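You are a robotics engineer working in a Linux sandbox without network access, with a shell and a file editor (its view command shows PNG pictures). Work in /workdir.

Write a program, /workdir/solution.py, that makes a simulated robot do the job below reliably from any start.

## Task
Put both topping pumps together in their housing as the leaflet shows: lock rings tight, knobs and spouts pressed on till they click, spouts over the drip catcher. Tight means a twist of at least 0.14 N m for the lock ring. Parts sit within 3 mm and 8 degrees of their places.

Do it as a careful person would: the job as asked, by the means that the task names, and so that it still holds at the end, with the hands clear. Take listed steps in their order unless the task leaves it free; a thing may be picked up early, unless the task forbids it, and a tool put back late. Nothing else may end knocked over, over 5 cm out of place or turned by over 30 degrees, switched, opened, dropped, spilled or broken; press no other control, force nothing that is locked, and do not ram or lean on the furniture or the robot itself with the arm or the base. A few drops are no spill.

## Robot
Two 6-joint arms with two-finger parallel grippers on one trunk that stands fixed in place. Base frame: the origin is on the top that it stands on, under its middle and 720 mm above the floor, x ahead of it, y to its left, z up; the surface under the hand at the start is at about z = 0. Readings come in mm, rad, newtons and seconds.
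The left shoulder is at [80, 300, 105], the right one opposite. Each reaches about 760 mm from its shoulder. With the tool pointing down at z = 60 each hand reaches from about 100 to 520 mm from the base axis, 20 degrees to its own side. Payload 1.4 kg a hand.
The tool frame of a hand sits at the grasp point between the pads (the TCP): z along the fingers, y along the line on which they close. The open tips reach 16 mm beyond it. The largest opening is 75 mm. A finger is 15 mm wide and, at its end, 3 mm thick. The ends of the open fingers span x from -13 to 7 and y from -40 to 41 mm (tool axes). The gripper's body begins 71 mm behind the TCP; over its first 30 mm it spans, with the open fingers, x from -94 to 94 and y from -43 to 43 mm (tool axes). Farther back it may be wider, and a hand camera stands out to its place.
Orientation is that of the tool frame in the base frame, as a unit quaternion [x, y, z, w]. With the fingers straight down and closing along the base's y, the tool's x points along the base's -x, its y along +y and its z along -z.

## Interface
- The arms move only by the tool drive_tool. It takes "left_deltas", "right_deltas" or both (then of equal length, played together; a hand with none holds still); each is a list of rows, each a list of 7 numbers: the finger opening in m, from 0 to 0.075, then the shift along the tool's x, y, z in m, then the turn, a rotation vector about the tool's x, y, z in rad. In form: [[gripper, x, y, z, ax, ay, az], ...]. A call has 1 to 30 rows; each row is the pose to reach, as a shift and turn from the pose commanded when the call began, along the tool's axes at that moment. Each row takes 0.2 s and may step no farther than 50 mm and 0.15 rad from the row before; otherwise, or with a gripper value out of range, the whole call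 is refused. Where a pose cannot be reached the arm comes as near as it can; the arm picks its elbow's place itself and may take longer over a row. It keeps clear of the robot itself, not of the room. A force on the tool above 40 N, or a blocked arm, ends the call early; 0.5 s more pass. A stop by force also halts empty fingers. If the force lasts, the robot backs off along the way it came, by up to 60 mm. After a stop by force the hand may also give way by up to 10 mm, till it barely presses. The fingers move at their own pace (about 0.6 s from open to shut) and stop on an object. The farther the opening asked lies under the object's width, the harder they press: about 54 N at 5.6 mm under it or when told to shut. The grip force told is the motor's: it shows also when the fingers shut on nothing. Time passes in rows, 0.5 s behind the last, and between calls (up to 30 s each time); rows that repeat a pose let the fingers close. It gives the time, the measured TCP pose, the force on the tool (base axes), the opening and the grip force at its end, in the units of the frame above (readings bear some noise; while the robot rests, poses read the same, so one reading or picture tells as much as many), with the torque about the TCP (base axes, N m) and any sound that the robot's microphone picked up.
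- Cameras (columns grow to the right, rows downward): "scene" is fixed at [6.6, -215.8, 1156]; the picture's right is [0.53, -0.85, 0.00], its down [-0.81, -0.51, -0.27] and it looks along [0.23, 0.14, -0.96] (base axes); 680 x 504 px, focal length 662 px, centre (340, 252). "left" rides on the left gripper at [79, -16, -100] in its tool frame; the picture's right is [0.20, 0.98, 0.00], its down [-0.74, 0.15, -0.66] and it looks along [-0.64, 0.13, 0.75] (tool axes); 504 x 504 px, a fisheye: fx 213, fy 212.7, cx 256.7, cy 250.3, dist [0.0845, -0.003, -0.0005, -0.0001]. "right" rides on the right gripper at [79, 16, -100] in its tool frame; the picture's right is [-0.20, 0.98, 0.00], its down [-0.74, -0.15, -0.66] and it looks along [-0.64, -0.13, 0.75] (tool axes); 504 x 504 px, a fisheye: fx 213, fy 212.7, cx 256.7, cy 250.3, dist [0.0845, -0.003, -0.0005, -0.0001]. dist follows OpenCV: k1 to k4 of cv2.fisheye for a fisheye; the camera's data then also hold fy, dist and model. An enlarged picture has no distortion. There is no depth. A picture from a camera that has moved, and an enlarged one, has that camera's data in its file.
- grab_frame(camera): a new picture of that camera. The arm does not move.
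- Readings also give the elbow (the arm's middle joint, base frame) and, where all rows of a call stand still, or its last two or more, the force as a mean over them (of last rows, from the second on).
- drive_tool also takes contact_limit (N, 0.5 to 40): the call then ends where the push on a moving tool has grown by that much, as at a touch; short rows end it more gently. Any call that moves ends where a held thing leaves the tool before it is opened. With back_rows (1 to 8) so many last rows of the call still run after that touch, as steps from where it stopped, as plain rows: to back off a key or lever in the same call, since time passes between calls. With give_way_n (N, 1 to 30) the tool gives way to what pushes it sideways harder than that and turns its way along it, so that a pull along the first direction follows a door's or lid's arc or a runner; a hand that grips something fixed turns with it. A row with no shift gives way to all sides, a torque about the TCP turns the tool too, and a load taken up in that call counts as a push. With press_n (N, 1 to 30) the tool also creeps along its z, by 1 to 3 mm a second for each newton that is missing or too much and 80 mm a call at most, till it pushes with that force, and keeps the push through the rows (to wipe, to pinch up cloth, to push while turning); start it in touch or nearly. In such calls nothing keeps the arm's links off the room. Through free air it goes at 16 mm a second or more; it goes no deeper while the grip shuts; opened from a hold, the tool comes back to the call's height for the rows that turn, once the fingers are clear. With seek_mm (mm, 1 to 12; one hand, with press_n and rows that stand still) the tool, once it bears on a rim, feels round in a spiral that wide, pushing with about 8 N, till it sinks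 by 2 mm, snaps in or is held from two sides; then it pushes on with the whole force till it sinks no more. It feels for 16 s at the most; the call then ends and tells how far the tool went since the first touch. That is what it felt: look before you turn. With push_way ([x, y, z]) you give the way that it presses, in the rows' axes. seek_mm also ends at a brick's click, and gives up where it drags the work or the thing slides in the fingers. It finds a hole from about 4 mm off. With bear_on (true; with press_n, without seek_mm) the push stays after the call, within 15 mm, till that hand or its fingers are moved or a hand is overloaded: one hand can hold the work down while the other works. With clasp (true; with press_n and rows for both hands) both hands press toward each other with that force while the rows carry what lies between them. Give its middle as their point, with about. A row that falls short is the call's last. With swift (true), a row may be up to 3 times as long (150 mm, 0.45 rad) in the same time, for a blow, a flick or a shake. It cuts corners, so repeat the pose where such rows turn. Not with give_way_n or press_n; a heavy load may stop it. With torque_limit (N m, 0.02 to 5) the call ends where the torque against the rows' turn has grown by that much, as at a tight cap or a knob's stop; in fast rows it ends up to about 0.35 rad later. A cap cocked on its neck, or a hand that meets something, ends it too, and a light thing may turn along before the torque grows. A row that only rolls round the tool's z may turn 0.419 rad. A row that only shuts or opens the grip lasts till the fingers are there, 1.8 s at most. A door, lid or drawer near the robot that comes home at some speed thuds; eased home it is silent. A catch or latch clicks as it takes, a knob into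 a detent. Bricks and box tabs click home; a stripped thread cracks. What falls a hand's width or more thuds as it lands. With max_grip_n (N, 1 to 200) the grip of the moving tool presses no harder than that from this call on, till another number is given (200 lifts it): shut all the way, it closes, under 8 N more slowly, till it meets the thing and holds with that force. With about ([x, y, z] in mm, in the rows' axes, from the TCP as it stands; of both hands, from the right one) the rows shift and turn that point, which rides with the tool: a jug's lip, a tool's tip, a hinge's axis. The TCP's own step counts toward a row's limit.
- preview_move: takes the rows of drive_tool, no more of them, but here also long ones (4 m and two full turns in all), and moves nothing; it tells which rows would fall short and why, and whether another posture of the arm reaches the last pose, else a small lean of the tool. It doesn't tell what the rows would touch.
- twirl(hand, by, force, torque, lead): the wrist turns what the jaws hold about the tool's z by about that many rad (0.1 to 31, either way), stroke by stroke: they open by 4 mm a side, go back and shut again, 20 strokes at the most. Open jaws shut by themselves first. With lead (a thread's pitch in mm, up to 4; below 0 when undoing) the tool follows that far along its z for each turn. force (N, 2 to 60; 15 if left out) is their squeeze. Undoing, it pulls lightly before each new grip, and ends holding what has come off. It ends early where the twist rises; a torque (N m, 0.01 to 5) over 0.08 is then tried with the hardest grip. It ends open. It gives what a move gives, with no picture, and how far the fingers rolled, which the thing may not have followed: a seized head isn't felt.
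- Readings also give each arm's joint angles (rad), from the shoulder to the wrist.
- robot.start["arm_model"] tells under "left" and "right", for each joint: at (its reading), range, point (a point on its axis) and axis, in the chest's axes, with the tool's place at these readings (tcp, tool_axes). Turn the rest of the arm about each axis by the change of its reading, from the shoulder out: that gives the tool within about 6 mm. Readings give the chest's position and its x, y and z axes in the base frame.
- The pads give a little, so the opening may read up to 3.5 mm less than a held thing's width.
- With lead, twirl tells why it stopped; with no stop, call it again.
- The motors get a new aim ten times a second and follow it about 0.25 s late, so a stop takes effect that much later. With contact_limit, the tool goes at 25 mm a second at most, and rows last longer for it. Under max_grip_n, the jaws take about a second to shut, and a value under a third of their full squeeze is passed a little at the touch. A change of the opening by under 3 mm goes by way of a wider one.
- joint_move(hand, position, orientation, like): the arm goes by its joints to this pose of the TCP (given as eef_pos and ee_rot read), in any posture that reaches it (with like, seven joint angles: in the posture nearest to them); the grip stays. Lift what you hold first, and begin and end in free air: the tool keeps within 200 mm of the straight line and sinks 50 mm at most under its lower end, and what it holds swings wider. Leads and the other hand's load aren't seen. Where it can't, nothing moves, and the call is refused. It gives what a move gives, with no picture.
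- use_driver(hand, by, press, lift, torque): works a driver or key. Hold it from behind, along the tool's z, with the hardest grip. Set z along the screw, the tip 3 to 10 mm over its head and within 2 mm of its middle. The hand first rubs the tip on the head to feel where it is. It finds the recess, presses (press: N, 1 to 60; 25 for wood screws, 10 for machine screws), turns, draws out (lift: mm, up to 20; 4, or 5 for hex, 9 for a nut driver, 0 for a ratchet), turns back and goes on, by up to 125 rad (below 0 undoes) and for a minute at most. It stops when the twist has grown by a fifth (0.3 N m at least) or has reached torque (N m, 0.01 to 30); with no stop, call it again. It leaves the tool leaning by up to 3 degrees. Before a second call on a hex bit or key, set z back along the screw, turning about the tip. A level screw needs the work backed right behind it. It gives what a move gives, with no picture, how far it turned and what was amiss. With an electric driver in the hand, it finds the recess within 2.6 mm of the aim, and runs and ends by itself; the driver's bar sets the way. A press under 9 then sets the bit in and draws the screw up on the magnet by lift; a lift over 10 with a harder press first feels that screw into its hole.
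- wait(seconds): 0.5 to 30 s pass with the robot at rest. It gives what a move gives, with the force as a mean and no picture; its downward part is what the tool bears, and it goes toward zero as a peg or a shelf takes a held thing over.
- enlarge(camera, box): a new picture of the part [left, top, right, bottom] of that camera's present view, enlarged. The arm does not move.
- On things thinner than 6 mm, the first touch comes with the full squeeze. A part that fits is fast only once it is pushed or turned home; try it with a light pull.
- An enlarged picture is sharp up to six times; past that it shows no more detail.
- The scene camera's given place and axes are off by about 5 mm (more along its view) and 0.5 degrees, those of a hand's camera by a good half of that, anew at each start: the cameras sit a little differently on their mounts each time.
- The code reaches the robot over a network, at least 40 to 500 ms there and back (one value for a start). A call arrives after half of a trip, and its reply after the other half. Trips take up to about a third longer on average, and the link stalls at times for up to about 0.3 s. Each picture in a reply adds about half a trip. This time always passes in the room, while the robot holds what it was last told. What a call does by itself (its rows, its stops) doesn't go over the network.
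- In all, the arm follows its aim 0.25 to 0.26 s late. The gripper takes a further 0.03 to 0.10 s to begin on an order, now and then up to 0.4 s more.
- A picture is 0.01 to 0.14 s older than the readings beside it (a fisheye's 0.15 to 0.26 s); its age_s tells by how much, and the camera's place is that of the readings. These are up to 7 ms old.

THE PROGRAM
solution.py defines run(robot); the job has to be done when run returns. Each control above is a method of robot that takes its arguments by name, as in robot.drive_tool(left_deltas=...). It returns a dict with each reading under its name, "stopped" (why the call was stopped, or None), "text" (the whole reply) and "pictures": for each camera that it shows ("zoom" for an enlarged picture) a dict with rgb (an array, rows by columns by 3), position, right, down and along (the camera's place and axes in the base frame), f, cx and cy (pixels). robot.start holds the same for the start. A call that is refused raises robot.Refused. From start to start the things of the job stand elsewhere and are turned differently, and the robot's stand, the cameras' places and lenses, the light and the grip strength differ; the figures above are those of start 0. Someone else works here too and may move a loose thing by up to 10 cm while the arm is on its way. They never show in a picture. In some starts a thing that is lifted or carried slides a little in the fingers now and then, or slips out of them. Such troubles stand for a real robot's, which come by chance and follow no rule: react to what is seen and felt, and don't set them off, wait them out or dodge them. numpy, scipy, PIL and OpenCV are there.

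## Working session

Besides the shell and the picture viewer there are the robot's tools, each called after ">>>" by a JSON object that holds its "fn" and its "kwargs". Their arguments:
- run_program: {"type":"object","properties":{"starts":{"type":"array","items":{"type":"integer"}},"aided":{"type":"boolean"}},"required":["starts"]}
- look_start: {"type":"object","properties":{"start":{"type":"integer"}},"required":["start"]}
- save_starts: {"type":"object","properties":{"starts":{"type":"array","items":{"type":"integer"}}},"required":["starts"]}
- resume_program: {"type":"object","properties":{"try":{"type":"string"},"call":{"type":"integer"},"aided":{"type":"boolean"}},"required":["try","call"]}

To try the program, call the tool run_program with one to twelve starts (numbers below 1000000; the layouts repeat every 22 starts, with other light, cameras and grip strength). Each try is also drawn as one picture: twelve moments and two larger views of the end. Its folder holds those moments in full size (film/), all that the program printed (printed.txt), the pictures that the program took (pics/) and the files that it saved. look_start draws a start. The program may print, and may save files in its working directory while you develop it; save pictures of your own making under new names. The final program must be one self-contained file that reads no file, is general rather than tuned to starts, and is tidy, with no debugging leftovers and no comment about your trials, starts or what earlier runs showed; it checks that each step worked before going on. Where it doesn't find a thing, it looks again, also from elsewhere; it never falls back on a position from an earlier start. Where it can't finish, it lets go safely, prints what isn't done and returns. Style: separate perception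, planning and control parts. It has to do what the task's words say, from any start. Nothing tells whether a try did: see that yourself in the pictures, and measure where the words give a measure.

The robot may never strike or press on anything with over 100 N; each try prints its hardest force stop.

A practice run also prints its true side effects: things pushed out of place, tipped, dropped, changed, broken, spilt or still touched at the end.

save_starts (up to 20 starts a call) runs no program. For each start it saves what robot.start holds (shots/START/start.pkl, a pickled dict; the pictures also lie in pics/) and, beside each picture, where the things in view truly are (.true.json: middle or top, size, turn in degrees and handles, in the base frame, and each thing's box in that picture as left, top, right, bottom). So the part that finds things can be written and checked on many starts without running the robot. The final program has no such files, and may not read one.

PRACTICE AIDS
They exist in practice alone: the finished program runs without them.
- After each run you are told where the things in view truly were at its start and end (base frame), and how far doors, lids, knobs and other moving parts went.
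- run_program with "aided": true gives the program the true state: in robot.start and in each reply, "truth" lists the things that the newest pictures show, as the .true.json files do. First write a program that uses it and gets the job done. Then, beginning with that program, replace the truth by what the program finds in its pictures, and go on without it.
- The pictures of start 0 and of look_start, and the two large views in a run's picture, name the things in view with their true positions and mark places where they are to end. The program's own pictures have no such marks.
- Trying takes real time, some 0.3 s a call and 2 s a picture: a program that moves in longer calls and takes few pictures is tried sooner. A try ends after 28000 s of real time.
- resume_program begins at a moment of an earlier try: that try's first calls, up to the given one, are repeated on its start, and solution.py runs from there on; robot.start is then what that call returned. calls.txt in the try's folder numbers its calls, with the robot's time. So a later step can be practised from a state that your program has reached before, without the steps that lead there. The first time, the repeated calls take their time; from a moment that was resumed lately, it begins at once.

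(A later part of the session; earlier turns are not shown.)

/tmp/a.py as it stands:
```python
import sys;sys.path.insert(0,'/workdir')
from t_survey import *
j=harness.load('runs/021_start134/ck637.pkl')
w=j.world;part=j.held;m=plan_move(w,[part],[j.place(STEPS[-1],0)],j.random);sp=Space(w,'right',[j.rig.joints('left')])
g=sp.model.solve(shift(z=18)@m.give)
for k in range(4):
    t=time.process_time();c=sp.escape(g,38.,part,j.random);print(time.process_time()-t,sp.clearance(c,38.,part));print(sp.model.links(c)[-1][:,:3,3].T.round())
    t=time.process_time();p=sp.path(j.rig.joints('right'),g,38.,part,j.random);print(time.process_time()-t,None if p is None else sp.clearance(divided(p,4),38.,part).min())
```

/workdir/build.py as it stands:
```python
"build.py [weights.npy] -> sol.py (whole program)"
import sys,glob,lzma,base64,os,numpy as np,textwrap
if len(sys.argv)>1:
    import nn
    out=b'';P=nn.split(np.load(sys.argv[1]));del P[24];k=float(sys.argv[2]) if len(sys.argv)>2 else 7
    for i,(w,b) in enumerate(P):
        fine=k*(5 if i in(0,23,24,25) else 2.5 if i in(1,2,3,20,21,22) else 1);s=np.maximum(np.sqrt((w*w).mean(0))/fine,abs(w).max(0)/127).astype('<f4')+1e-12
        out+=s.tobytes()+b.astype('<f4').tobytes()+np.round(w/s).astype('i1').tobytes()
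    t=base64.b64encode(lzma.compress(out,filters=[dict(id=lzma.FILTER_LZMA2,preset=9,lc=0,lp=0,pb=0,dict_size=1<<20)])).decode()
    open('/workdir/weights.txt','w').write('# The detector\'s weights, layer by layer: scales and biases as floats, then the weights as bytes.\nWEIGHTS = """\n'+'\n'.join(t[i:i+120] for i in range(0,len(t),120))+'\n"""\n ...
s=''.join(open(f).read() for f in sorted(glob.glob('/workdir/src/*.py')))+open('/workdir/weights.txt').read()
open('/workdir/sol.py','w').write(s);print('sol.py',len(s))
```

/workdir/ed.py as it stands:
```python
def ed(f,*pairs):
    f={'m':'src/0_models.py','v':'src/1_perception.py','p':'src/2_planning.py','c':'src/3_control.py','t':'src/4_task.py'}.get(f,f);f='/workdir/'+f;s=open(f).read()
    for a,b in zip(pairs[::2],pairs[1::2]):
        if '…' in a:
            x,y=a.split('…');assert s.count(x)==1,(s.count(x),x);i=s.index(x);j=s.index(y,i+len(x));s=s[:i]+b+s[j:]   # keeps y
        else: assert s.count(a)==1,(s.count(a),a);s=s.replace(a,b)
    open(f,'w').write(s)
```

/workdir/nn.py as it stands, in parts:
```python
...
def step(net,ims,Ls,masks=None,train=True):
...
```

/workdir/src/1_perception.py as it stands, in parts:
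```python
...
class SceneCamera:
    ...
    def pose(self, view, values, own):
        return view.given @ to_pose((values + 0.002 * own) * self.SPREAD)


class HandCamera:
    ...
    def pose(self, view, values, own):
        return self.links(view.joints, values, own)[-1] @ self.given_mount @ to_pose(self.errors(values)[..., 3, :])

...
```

```bash
cd /workdir; cat > e.py <<'E'
from ed import ed
ed('m','@ pose[:3, :3], pose[:3, 3] + step[..., :3])','@ pose[..., :3, :3], pose[..., :3, 3] + step[..., :3])')
E
python3 e.py; python3 build.py ema_b.npy; python3 /tmp/a.py; cat label.log | cut -c1-200; grep -h " survey \[" runs/021*/log.txt | cut -c1-700
```

```text
sol.py 516433
0.16575328899999997 [ 4.3  8.2  9.9  8.4 13.3 11.5 22.6 27.3]
[[243. 230. 226. 216. 210. 196. 194. 191.]
 [177. 179. 185. 181. 176. 170. 160. 146.]
 [ 50.  56.  66.  70.  85.  94. 108. 113.]]
3.869530333 3.2056217193603516
0.14058686300000023 [ 4.3  8.5  5.  10.5  6.1 12.6 15.4 32.4]
[[243. 232. 221. 206. 200. 199. 195. 188.]
 [177. 176. 170. 176. 171. 162. 150. 149.]
 [ 50.  56.  65.  70.  78.  91.  94. 110.]]
3.413691601 2.9967308044433594
0.10957656700000129 [ 4.3  3.2 11.3 15.5 18.3 22.1 25.2]
[[243. 235. 222. 216. 210. 200. 189.]
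 [177. 176. 180. 176. 175. 175. 163.]
 [ 50.  65.  70.  74.  89. 101. 107.]]
3.572705189999999 4.28656005859375
0.1459339170000007 [ 4.3  7.9 12.1 11.1  8.3 17.2 26.9 33.4]
[[243. 233. 221. 208. 200. 193. 194. 191.]
 [177. 177. 179. 170. 169. 167. 162. 149.]
 [ 50.  58.  69.  76.  82.  94. 105. 111.]]
3.0789057890000002 3.425600051879883
leaflet [613. -23.   8.] 0.16 {'bro': 0.33, 'red': 0.04} 021:132 346 views 967 crops 20592 labels
  37   38.9 survey [ 2.2 -2.6  0.   0.   0.  19. ] housing [0.7 0.  0. ] 0/0; left board @[344. 230.  22.] 0; right board @[ 345. -266.   22.] 0; leaflet @[614. -23. 144.] 0; jar [ 0.6 -1.8  0. ] 0/0; jar [ 0.5  2.6 -0.3] 5/5; body [ 0.1  1.8 -0.1] 0/0; body [ 0.1 -0.9 -0.4] 0/0; ball [-0.2  1.  -0.1] 0/0; ball [ 0.7 -0.9  0. ] 0/141; spring [0.2 0.4 0.2] 0/0; spring [-1.4  0.6 -0.1] 0/0; plunger [0.4 1.6 0.4] 0/0; plunger [ 0.1 -0.9  0.3] 0/0; ring [-1.2  0.3  0.5] 0/0; ring [ 0.1 -2.3  0.5] 16/12; brown knob [ 0.1  0.3 -0.7] 0/0; red knob @[ 223. -163.   21.] 1; spout [-0.6  0.2 -0.1] 74/78; spout @[456. -68.   8.] 96; catcher [-1.  -2.  -0.7] 0/0 MISSING []
  36   39.0 survey [ 1.3  3.8  0.   0.   0.  -3.7] housing [ 0.4 -0.4  0. ] 0/0; left board @[340. 422.  22.] 0; right board @[339. -69.  22.] 0; leaflet @[623. 187. 144.] 0; jar [ 0.5 -2.1  0.3] 0/0; jar [ 0.4  2.2 -0.1] 6/5; body [ 1.   0.9 -0.3] 10/10; body [ 0.3 -1.2 -0.1] 0/0; ball [-1.6  1.  -0.2] 0/0; ball [-1.2 -3.1  0.2] 0/0; spring [1.5 2.2 0. ] 0/0; spring [ 0.8 -1.9  0.1] 90/90; plunger [-0.9  0.5  0.2] 0/0; plunger [-1.2  0.2  0.1] 0/0; ring [0.3 0.4 0.9] 4/0; ring [ 0.6  0.2 -0.2] 0/0; brown knob [-1.   1.4 -0.5] 0/0; red knob @[212.  -5.  21.] 2; spout @[155.  86.   8.] 95; spout [-1.4  1.3  0.6] 96/96; catcher [-0.  -2.8 -1. ] 0/0 MISSING []
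  37   41.4 survey [-12.4  -0.6   0.    0.    0.  -16.4] housing [0.6 0.3 0. ] 0/0; left board @[325.  15.  22.] 0; right board @[ 317. -476.   22.] 0; jar [0.2 3.  0.3] 1/0; jar [ 2.5 -1.6 -0.1] 0/0; body [0.2 1.6 0. ] 0/0; body [ 0.7 -0.9 -0.3] 0/0; ball [-2.3  0.3 -0.1] 0/0; ball @[ 454. -172.    8.] 0; spring [-0.3 -0.8  0.3] 0/0; plunger [-1.5  2.1  0.9] 0/0; plunger [ 1.4 -1.2  0. ] 0/0; ring [-2.5  2.3  0.4] 0/0; ring [ 0.1 -2.6 -0.1] 0/0; brown knob @[392. 173.  12.] 0; red knob [ 0.5 -0.2 -0.5] 0/0; spout [-1.8 -1.2  0.7] 96/96; spout [-1.4  1.8  2.9] 127/126; catcher [-1.4  0.  -0.6] 0/0 MISSING ['leaflet', 'spring']
  36   47.9 survey [-7.  -0.1  0.   0.   0.   4.1] housing [0.8 0.9 0. ] 0/0; left board @[331.  22.  22.] 0; right board @[ 333. -468.   22.] 0; jar [ 1.6 -1.8  0.6] 7/6; body [ 0.4  1.8 -0.3] 0/0; body [ 0.7 -0.5 -0. ] 0/0; ball @[135. 138.   8.] 0; ball [-1.1 -1.  -0.1] 0/0; spring [-2.8  4.3  0.3] 0/0; spring [0.1 4.2 0.2] 0/0; plunger [-0.4 -1.2  0.1] 0/0; ring [ 0.6  3.3 -0.2] 0/0; ring [-0.1 -1.2  0. ] 14/12; brown knob [-0.2  2.  -0.3] 0/0; red knob [-0.9 -1.  -0.5] 0/0; spout @[ 321. -560.   17.] 97; spout [-1.2  3.   1.2] 96/96; catcher [-0.1 -0.9 -0.8] 0/0 MISSING ['leaflet', 'jar', 'plunger']
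```

>>> {"fn": "run_program", "kwargs": {"starts": [133,137,139,143,144,148,151,153], "aided": true}}

```text
start 133: the program ran to its end; ended at 149 s after 91 calls; force stops 0; side effects: pump jar is still touched; picture: runs/022_start133/film.png
truly, at the start (base frame, mm): pump housing middle [303.0, -125.0, 41.0], turned -90.0 degrees; drip catcher middle [468.0, -621.0, 10.0], turned -173.0 degrees; pump jar middle [470.0, 224.0, 58.0], turned -178.0 degrees; pump body middle [462.0, 37.0, 65.0], turned -178.0 degrees; return spring middle [88.0, -77.0, 35.0], turned 133.0 degrees; plunger middle [242.0, 108.0, 50.0], turned -53.0 degrees; pump jar middle [441.0, -455.0, 58.0], turned 70.0 degrees; pump body middle [410.0, -321.0, 65.0], turned -91.0 degrees; valve ball middle [132.0, -314.0, 8.0], turned 138.0 degrees; return spring middle [355.0, -540.0, 35.0], turned 62.0 degrees; plunger middle [70.0, -414.0, 42.0], turned -163.0 degrees; lock ring middle [140.0, 92.0, 9.0], turned 141.0 degrees; pump knob middle [317.0, 206.0, 22.0], turned 86.0 degrees; spout middle [302.0, 314.0, 8.0], turned 49.0 degrees; lock ring middle [179.0, -555.0, 9.0], turned -129.0 degrees; pump knob middle [42.0, -168.0, 13.0], turned -136.0 degrees
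truly, at the end (base frame, mm): pump housing middle [303.0, -125.0, 41.0], turned -90.0 degrees; drip catcher middle [468.0, -621.0, 10.0], turned -173.0 degrees; pump jar middle [470.0, 224.0, 58.0], turned -178.0 degrees; pump body middle [462.0, 37.0, 65.0], turned -178.0 degrees; valve ball middle [540.0, 205.0, 8.0], turned -10.0 degrees; return spring middle [88.0, -77.0, 35.0], turned 133.0 degrees; pump jar middle [140.0, -2.0, 96.0], turned 174.0 degrees; pump body middle [410.0, -320.0, 65.0], turned -91.0 degrees; valve ball middle [132.0, -314.0, 8.0], turned 138.0 degrees; lock ring middle [140.0, 92.0, 9.0], turned 141.0 degrees; pump knob middle [317.0, 206.0, 22.0], turned 86.0 degrees; spout middle [302.0, 314.0, 8.0], turned 49.0 degrees; lock ring middle [179.0, -555.0, 9.0], turned -129.0 degrees; pump knob middle [42.0, -168.0, 13.0], turned -136.0 degrees; spout middle [138.0, -150.0, 8.0], turned 51.0 degrees; blue drying board middle [338.0, 120.0, 23.0], turned -90.0 degrees
TypeError: can't multiply sequence by non-int of type 'numpy.bool'
done 0 fitted 0 missing []

start 137: the program ran to its end; ended at 81 s after 48 calls; force stops 0; side effects: pump jar is still touched; picture: runs/022_start137/film.png
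truly, at the start (base frame, mm): pump housing middle [305.0, -206.0, 41.0], turned 89.0 degrees; drip catcher middle [391.0, -673.0, 10.0], turned 177.0 degrees; pump jar middle [420.0, 149.0, 56.0], turned 32.0 degrees; pump body middle [458.0, -193.0, 57.0], turned -1.0 degrees; return spring middle [182.0, 171.0, 35.0], turned -113.0 degrees; plunger middle [127.0, 54.0, 42.0], turned 35.0 degrees; pump jar middle [413.0, -522.0, 58.0], turned -90.0 degrees; pump body middle [413.0, -422.0, 65.0], turned -90.0 degrees; valve ball middle [143.0, -297.0, 8.0], turned -34.0 degrees; return spring middle [393.0, -332.0, 35.0], turned -179.0 degrees; plunger middle [287.0, -524.0, 50.0], turned -85.0 degrees; lock ring middle [279.0, 1.0, 17.0], turned 142.0 degrees; pump knob middle [374.0, -4.0, 21.0], turned 73.0 degrees; spout middle [278.0, 176.0, 8.0], turned 134.0 degrees; lock ring middle [324.0, -350.0, 15.0], turned 7.0 degrees; pump knob middle [143.0, -484.0, 13.0], turned 88.0 degrees
truly, at the end (base frame, mm): pump housing middle [305.0, -206.0, 41.0], turned 89.0 degrees; drip catcher middle [391.0, -673.0, 10.0], turned 177.0 degrees; pump jar middle [420.0, 149.0, 56.0], turned 32.0 degrees; pump body middle [458.0, -193.0, 57.0], turned -1.0 degrees; return spring middle [182.0, 171.0, 35.0], turned -113.0 degrees; pump jar middle [119.0, -576.0, 95.0], turned -156.0 degrees; pump body middle [413.0, -422.0, 65.0], turned -90.0 degrees; return spring middle [393.0, -332.0, 35.0], turned -179.0 degrees; plunger middle [287.0, -524.0, 50.0], turned -85.0 degrees; lock ring middle [279.0, 1.0, 17.0], turned 142.0 degrees; pump knob middle [374.0, -4.0, 21.0], turned 73.0 degrees; spout middle [278.0, 176.0, 8.0], turned 134.0 degrees; lock ring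 middle [324.0, -350.0, 15.0], turned 7.0 degrees; pump knob middle [143.0, -484.0, 13.0], turned 88.0 degrees; spout middle [226.0, -648.0, 8.0], turned -48.0 degrees; blue drying board middle [338.0, 20.0, 23.0], turned -90.0 degrees
TypeError: can't multiply sequence by non-int of type 'numpy.bool'
done 0 fitted 0 missing []

start 139: the program ran to its end; ended at 96 s after 54 calls; force stops 0; side effects: pump jar is still touched; picture: runs/022_start139/film.png
truly, at the start (base frame, mm): pump housing middle [287.0, 184.0, 41.0], turned 93.0 degrees; drip catcher middle [516.0, -274.0, 10.0], turned -153.0 degrees; pump jar middle [334.0, 592.0, 50.0], turned -113.0 degrees; pump body middle [270.0, 355.0, 65.0], turned -85.0 degrees; valve ball middle [524.0, 529.0, 8.0], turned -168.0 degrees; return spring middle [375.0, 491.0, 43.0], turned -67.0 degrees; plunger middle [99.0, 191.0, 42.0], turned -13.0 degrees; pump jar middle [518.0, -116.0, 55.0], turned -117.0 degrees; pump body middle [387.0, -27.0, 65.0], turned 13.0 degrees; valve ball middle [434.0, 243.0, 8.0], turned 175.0 degrees; plunger middle [189.0, -229.0, 42.0], turned 85.0 degrees; lock ring middle [116.0, 470.0, 9.0], turned 123.0 degrees; pump knob middle [230.0, 580.0, 13.0], turned -100.0 degrees; spout middle [195.0, 603.0, 8.0], turned 132.0 degrees; lock ring middle [349.0, -150.0, 17.0], turned -34.0 degrees; pump knob middle [125.0, 29.0, 13.0], turned -59.0 degrees
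truly, at the end (base frame, mm): pump housing middle [287.0, 184.0, 41.0], turned 93.0 degrees; drip catcher middle [516.0, -274.0, 10.0], turned -153.0 degrees; pump jar middle [112.0, 587.0, 90.0], turned -4.0 degrees; pump body middle [270.0, 355.0, 65.0], turned -85.0 degrees; valve ball middle [524.0, 529.0, 8.0], turned -168.0 degrees; return spring middle [375.0, 491.0, 43.0], turned -67.0 degrees; plunger middle [99.0, 191.0, 42.0], turned -13.0 degrees; pump jar middle [518.0, -116.0, 55.0], turned -117.0 degrees; pump body middle [387.0, -27.0, 65.0], turned 13.0 degrees; valve ball middle [434.0, 243.0, 8.0], turned 175.0 degrees; return spring middle [247.0, 39.0, 43.0], turned 69.0 degrees; plunger middle [189.0, -229.0, 42.0], turned 85.0 degrees; lock ring middle [116.0, 470.0, 9.0], turned 123.0 degrees; pump knob middle [230.0, 580.0, 13.0], turned -100.0 degrees; spout middle [195.0, 603.0, 8.0], turned 132.0 degrees; lock ring middle [349.0, -150.0, 17.0], turned -34.0 degrees
TypeError: can't multiply sequence by non-int of type 'numpy.bool'
hands: the arm fell short
hands: the arm fell short
done 0 fitted 0 missing []

start 143: the program ran to its end; ended at 213 s after 161 calls; force stops 0; side effects: pump jar is still touched; picture: runs/022_start143/film.png
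truly, at the start (base frame, mm): pump housing middle [303.0, -125.0, 41.0], turned -90.0 degrees; drip catcher middle [317.0, -628.0, 10.0], turned -130.0 degrees; pump jar middle [372.0, 222.0, 58.0], turned 20.0 degrees; pump body middle [517.0, 261.0, 57.0], turned -157.0 degrees; valve ball middle [65.0, -99.0, 8.0], turned -112.0 degrees; return spring middle [453.0, -122.0, 35.0], turned 106.0 degrees; plunger middle [287.0, 68.0, 50.0], turned -100.0 degrees; pump jar middle [387.0, -460.0, 58.0], turned -29.0 degrees; pump body middle [542.0, -435.0, 57.0], turned -159.0 degrees; valve ball middle [144.0, -25.0, 8.0], turned 63.0 degrees; return spring middle [384.0, -286.0, 43.0], turned -76.0 degrees; plunger middle [126.0, -290.0, 9.0], turned -84.0 degrees; lock ring middle [450.0, -43.0, 9.0], turned 21.0 degrees; pump knob middle [103.0, 83.0, 13.0], turned 84.0 degrees; spout middle [381.0, 73.0, 16.0], turned 173.0 degrees; lock ring middle [448.0, -195.0, 9.0], turned 179.0 degrees
truly, at the end (base frame, mm): pump housing middle [303.0, -125.0, 41.0], turned -90.0 degrees; drip catcher middle [317.0, -628.0, 10.0], turned -130.0 degrees; pump jar middle [372.0, 222.0, 58.0], turned 20.0 degrees; pump body middle [517.0, 261.0, 57.0], turned -157.0 degrees; valve ball middle [65.0, -99.0, 8.0], turned -112.0 degrees; return spring middle [453.0, -122.0, 35.0], turned 106.0 degrees; plunger middle [287.0, 68.0, 50.0], turned -100.0 degrees; pump jar middle [187.0, -552.0, 86.0], turned -154.0 degrees; pump body middle [542.0, -435.0, 57.0], turned -159.0 degrees; return spring middle [384.0, -286.0, 43.0], turned -76.0 degrees; plunger middle [126.0, -290.0, 9.0], turned -84.0 degrees; lock ring middle [450.0, -43.0, 9.0], turned 21.0 degrees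; pump knob middle [103.0, 83.0, 13.0], turned 84.0 degrees; spout middle [381.0, 73.0, 16.0], turned 173.0 degrees; lock ring middle [448.0, -195.0, 9.0], turned 179.0 degrees; spout middle [137.0, -392.0, 8.0], turned 72.0 degrees
TypeError: can't multiply sequence by non-int of type 'numpy.bool'
done 0 fitted 0 missing ['plunger']

start 144: the program ran to its end; ended at 94 s after 59 calls; force stops 0; side effects: pump jar is still touched; picture: runs/022_start144/film.png
truly, at the start (base frame, mm): pump housing middle [179.0, -133.0, 41.0], turned -88.0 degrees; drip catcher middle [269.0, -582.0, 10.0], turned 168.0 degrees; pump jar middle [361.0, 239.0, 57.0], turned -1.0 degrees; pump body middle [383.0, 76.0, 65.0], turned 145.0 degrees; valve ball middle [556.0, 227.0, 8.0], turned -48.0 degrees; return spring middle [163.0, 150.0, 11.0], turned 90.0 degrees; plunger middle [142.0, 215.0, 9.0], turned 85.0 degrees; pump jar middle [523.0, -484.0, 54.0], turned -172.0 degrees; pump body middle [394.0, -328.0, 65.0], turned 83.0 degrees; valve ball middle [408.0, -142.0, 8.0], turned 86.0 degrees; return spring middle [322.0, -149.0, 35.0], turned -175.0 degrees; plunger middle [441.0, -478.0, 50.0], turned -105.0 degrees; lock ring middle [120.0, 112.0, 9.0], turned -120.0 degrees; pump knob middle [324.0, -40.0, 13.0], turned -145.0 degrees; spout middle [431.0, 247.0, 13.0], turned 118.0 degrees; lock ring middle [382.0, -435.0, 17.0], turned -65.0 degrees
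truly, at the end (base frame, mm): pump housing middle [179.0, -133.0, 41.0], turned -88.0 degrees; drip catcher middle [269.0, -582.0, 10.0], turned 168.0 degrees; pump jar middle [318.0, 122.0, 104.0], turned -47.0 degrees; pump body middle [383.0, 76.0, 65.0], turned 145.0 degrees; valve ball middle [556.0, 227.0, 8.0], turned -48.0 degrees; return spring middle [163.0, 150.0, 11.0], turned 90.0 degrees; plunger middle [142.0, 215.0, 9.0], turned 85.0 degrees; pump jar middle [523.0, -484.0, 54.0], turned -172.0 degrees; pump body middle [394.0, -328.0, 65.0], turned 83.0 degrees; valve ball middle [408.0, -142.0, 8.0], turned 86.0 degrees; return spring middle [322.0, -149.0, 35.0], turned -175.0 degrees; plunger middle [441.0, -478.0, 50.0], turned -105.0 degrees; lock ring middle [120.0, 112.0, 9.0], turned -120.0 degrees; pump knob middle [324.0, -40.0, 13.0], turned -145.0 degrees; lock ring middle [382.0, -435.0, 17.0], turned -65.0 degrees; pump knob middle [354.0, -214.0, 13.0], turned -36.0 degrees
TypeError: can't multiply sequence by non-int of type 'numpy.bool'
done 0 fitted 0 missing []

start 148: the program ran to its end; ended at 85 s after 48 calls; force stops 0; side effects: pump jar is still touched; picture: runs/022_start148/film.png
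truly, at the start (base frame, mm): pump housing middle [303.0, -225.0, 41.0], turned -90.0 degrees; drip catcher middle [400.0, -673.0, 10.0], turned 156.0 degrees; pump jar middle [497.0, 124.0, 56.0], turned 144.0 degrees; pump body middle [513.0, -2.0, 36.0], turned 180.0 degrees; valve ball middle [445.0, -261.0, 8.0], turned 95.0 degrees; return spring middle [145.0, 59.0, 35.0], turned 100.0 degrees; plunger middle [198.0, 175.0, 42.0], turned -22.0 degrees; pump jar middle [517.0, -508.0, 54.0], turned 25.0 degrees; pump body middle [393.0, -410.0, 65.0], turned 34.0 degrees; valve ball middle [333.0, -558.0, 16.0], turned -180.0 degrees; return spring middle [52.0, -488.0, 35.0], turned 132.0 degrees; plunger middle [242.0, -629.0, 42.0], turned -138.0 degrees; lock ring middle [314.0, 191.0, 9.0], turned -150.0 degrees; pump knob middle [109.0, -4.0, 13.0], turned -10.0 degrees; spout middle [330.0, 78.0, 16.0], turned 104.0 degrees; lock ring middle [124.0, -529.0, 9.0], turned 166.0 degrees
truly, at the end (base frame, mm): pump housing middle [303.0, -225.0, 41.0], turned -90.0 degrees; drip catcher middle [400.0, -673.0, 10.0], turned 156.0 degrees; pump jar middle [497.0, 124.0, 56.0], turned 144.0 degrees; pump body middle [513.0, -2.0, 36.0], turned 180.0 degrees; valve ball middle [445.0, -261.0, 8.0], turned 95.0 degrees; return spring middle [145.0, 59.0, 35.0], turned 100.0 degrees; plunger middle [198.0, 175.0, 42.0], turned -22.0 degrees; pump jar middle [163.0, -622.0, 90.0], turned 31.0 degrees; pump body middle [393.0, -410.0, 65.0], turned 34.0 degrees; valve ball middle [333.0, -558.0, 16.0], turned -180.0 degrees; plunger middle [242.0, -629.0, 42.0], turned -138.0 degrees; lock ring middle [314.0, 191.0, 9.0], turned -150.0 degrees; pump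 knob middle [109.0, -4.0, 13.0], turned -10.0 degrees; spout middle [330.0, 78.0, 16.0], turned 104.0 degrees; lock ring middle [124.0, -529.0, 9.0], turned 166.0 degrees; pump knob middle [234.0, -458.0, 21.0], turned -70.0 degrees
TypeError: can't multiply sequence by non-int of type 'numpy.bool'
done 0 fitted 0 missing []

start 151: the program ran to its end; ended at 93 s after 52 calls; force stops 0; side effects: pump jar is still touched; picture: runs/022_start151/film.png
truly, at the start (base frame, mm): pump housing middle [388.0, -228.0, 41.0], turned 7.0 degrees; drip catcher middle [306.0, -726.0, 10.0], turned -153.0 degrees; pump jar middle [413.0, 72.0, 58.0], turned -90.0 degrees; pump body middle [384.0, 191.0, 57.0], turned 92.0 degrees; return spring middle [133.0, 149.0, 35.0], turned 20.0 degrees; pump jar middle [386.0, -577.0, 58.0], turned -144.0 degrees; pump body middle [413.0, -422.0, 65.0], turned -90.0 degrees; valve ball middle [85.0, -432.0, 8.0], turned 111.0 degrees; return spring middle [196.0, -230.0, 35.0], turned 60.0 degrees; plunger middle [601.0, -553.0, 42.0], turned 94.0 degrees; lock ring middle [250.0, 197.0, 9.0], turned -124.0 degrees; pump knob middle [136.0, 29.0, 13.0], turned 2.0 degrees; spout middle [449.0, -36.0, 18.0], turned -110.0 degrees; lock ring middle [33.0, -461.0, 9.0], turned -147.0 degrees; pump knob middle [158.0, -545.0, 13.0], turned 97.0 degrees; spout middle [197.0, -310.0, 8.0], turned -84.0 degrees
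truly, at the end (base frame, mm): pump housing middle [388.0, -228.0, 41.0], turned 7.0 degrees; drip catcher middle [306.0, -726.0, 10.0], turned -153.0 degrees; pump jar middle [351.0, 49.0, 109.0], turned -150.0 degrees; pump body middle [384.0, 191.0, 57.0], turned 92.0 degrees; valve ball middle [276.0, 19.0, 16.0], turned -97.0 degrees; return spring middle [133.0, 149.0, 35.0], turned 20.0 degrees; plunger middle [209.0, -137.0, 42.0], turned -60.0 degrees; pump jar middle [386.0, -577.0, 58.0], turned -144.0 degrees; pump body middle [413.0, -422.0, 65.0], turned -90.0 degrees; valve ball middle [85.0, -432.0, 8.0], turned 111.0 degrees; return spring middle [196.0, -230.0, 35.0], turned 60.0 degrees; plunger middle [601.0, -553.0, 42.0], turned 94.0 degrees; lock ring middle [250.0, 197.0, 9.0], turned -124.0 degrees; pump knob middle [136.0, 29.0, 13.0], turned 2.0 degrees; spout middle [449.0, -36.0, 18.0], turned -110.0 degrees; lock ring middle [33.0, -461.0, 9.0], turned -147.0 degrees
TypeError: can't multiply sequence by non-int of type 'numpy.bool'
hands: the arm fell short
hands: the arm fell short
done 0 fitted 0 missing []

start 153: the program ran to its end; ended at 87 s after 47 calls; force stops 0; side effects: pump jar is still touched; picture: runs/022_start153/film.png
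truly, at the start (base frame, mm): pump housing middle [317.0, 169.0, 41.0], turned -89.0 degrees; drip catcher middle [375.0, -314.0, 10.0], turned -44.0 degrees; pump jar middle [377.0, 537.0, 58.0], turned -153.0 degrees; pump body middle [413.0, 372.0, 65.0], turned -90.0 degrees; valve ball middle [119.0, 88.0, 8.0], turned -62.0 degrees; return spring middle [451.0, 270.0, 11.0], turned -179.0 degrees; plunger middle [238.0, 567.0, 42.0], turned 174.0 degrees; pump jar middle [452.0, -149.0, 58.0], turned -25.0 degrees; pump body middle [418.0, -27.0, 65.0], turned -93.0 degrees; return spring middle [68.0, 110.0, 35.0], turned -124.0 degrees; plunger middle [344.0, -113.0, 50.0], turned 118.0 degrees; lock ring middle [129.0, 521.0, 9.0], turned 143.0 degrees; pump knob middle [277.0, 337.0, 21.0], turned -140.0 degrees; spout middle [239.0, 401.0, 16.0], turned -92.0 degrees; lock ring middle [260.0, -175.0, 17.0], turned -168.0 degrees; pump knob middle [278.0, -99.0, 21.0], turned 137.0 degrees
truly, at the end (base frame, mm): pump housing middle [317.0, 169.0, 41.0], turned -89.0 degrees; drip catcher middle [375.0, -314.0, 10.0], turned -44.0 degrees; pump jar middle [377.0, 537.0, 58.0], turned -153.0 degrees; pump body middle [413.0, 372.0, 65.0], turned -90.0 degrees; valve ball middle [119.0, 88.0, 8.0], turned -62.0 degrees; plunger middle [238.0, 567.0, 42.0], turned 174.0 degrees; pump jar middle [466.0, -259.0, 95.0], turned -12.0 degrees; pump body middle [418.0, -27.0, 65.0], turned -93.0 degrees; return spring middle [68.0, 110.0, 35.0], turned -124.0 degrees; plunger middle [344.0, -113.0, 50.0], turned 118.0 degrees; lock ring middle [129.0, 521.0, 9.0], turned 143.0 degrees; pump knob middle [277.0, 337.0, 21.0], turned -140.0 degrees; spout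 middle [239.0, 401.0, 16.0], turned -92.0 degrees; lock ring middle [260.0, -175.0, 17.0], turned -168.0 degrees; pump knob middle [278.0, -99.0, 21.0], turned 137.0 degrees; spout middle [185.0, -40.0, 12.0], turned 177.0 degrees
TypeError: can't multiply sequence by non-int of type 'numpy.bool'
done 0 fitted 0 missing []
```

```bash
cd /workdir; tail -3 train4.log; tail -3 label.log; ps aux | grep python | grep -v grep | cut -c1-160; wc -l src/*.py; grep -n "closely" src/*.py
```

```text
1801s it 5873 heat 2.146 err 1.119 scale 0.151 aux 1.777 gn 209.3 w 299
2101s it 6689 heat 2.127 err 1.115 scale 0.152 aux 1.759 gn 212.8 w 301
2401s it 7053 heat 2.141 err 1.116 scale 0.151 aux 1.767 gn 205.7 w 300
leaflet [623. 186.  -2.] 0.16 {'bro': 0.34, 'red': 0.03} 021:134 283 views 750 crops 14323 labels
leaflet [ 598. -240.   -8.] 0.14 {'bro': 0.29, 'red': 0.04} 021:136 855 views 1583 crops 25507 labels
leaflet [ 604. -206.   -3.] 0.1 {'bro': 0.33, 'red': 0.06} 021:140 401 views 953 crops 18162 labels
   309 src/0_models.py
   687 src/1_perception.py
   607 src/2_planning.py
   129 src/3_control.py
   652 src/4_task.py
  2384 total
src/4_task.py:101:    def look(self, hand, point=None, closely=False):
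src/4_task.py:104:        cameras = [] if point is None else ["scene", OTHER[hand]] + [hand] * closely
src/4_task.py:152:                return self.look(hand, point, closely=True)
src/4_task.py:182:        unseen = all(support_for(part, self.look(hand, point, closely=True)) < 0.4 for point in (None, part.middle))
src/4_task.py:243:            self.look(hand, move.place.mouth, closely=part.shape.radius < 60)
```

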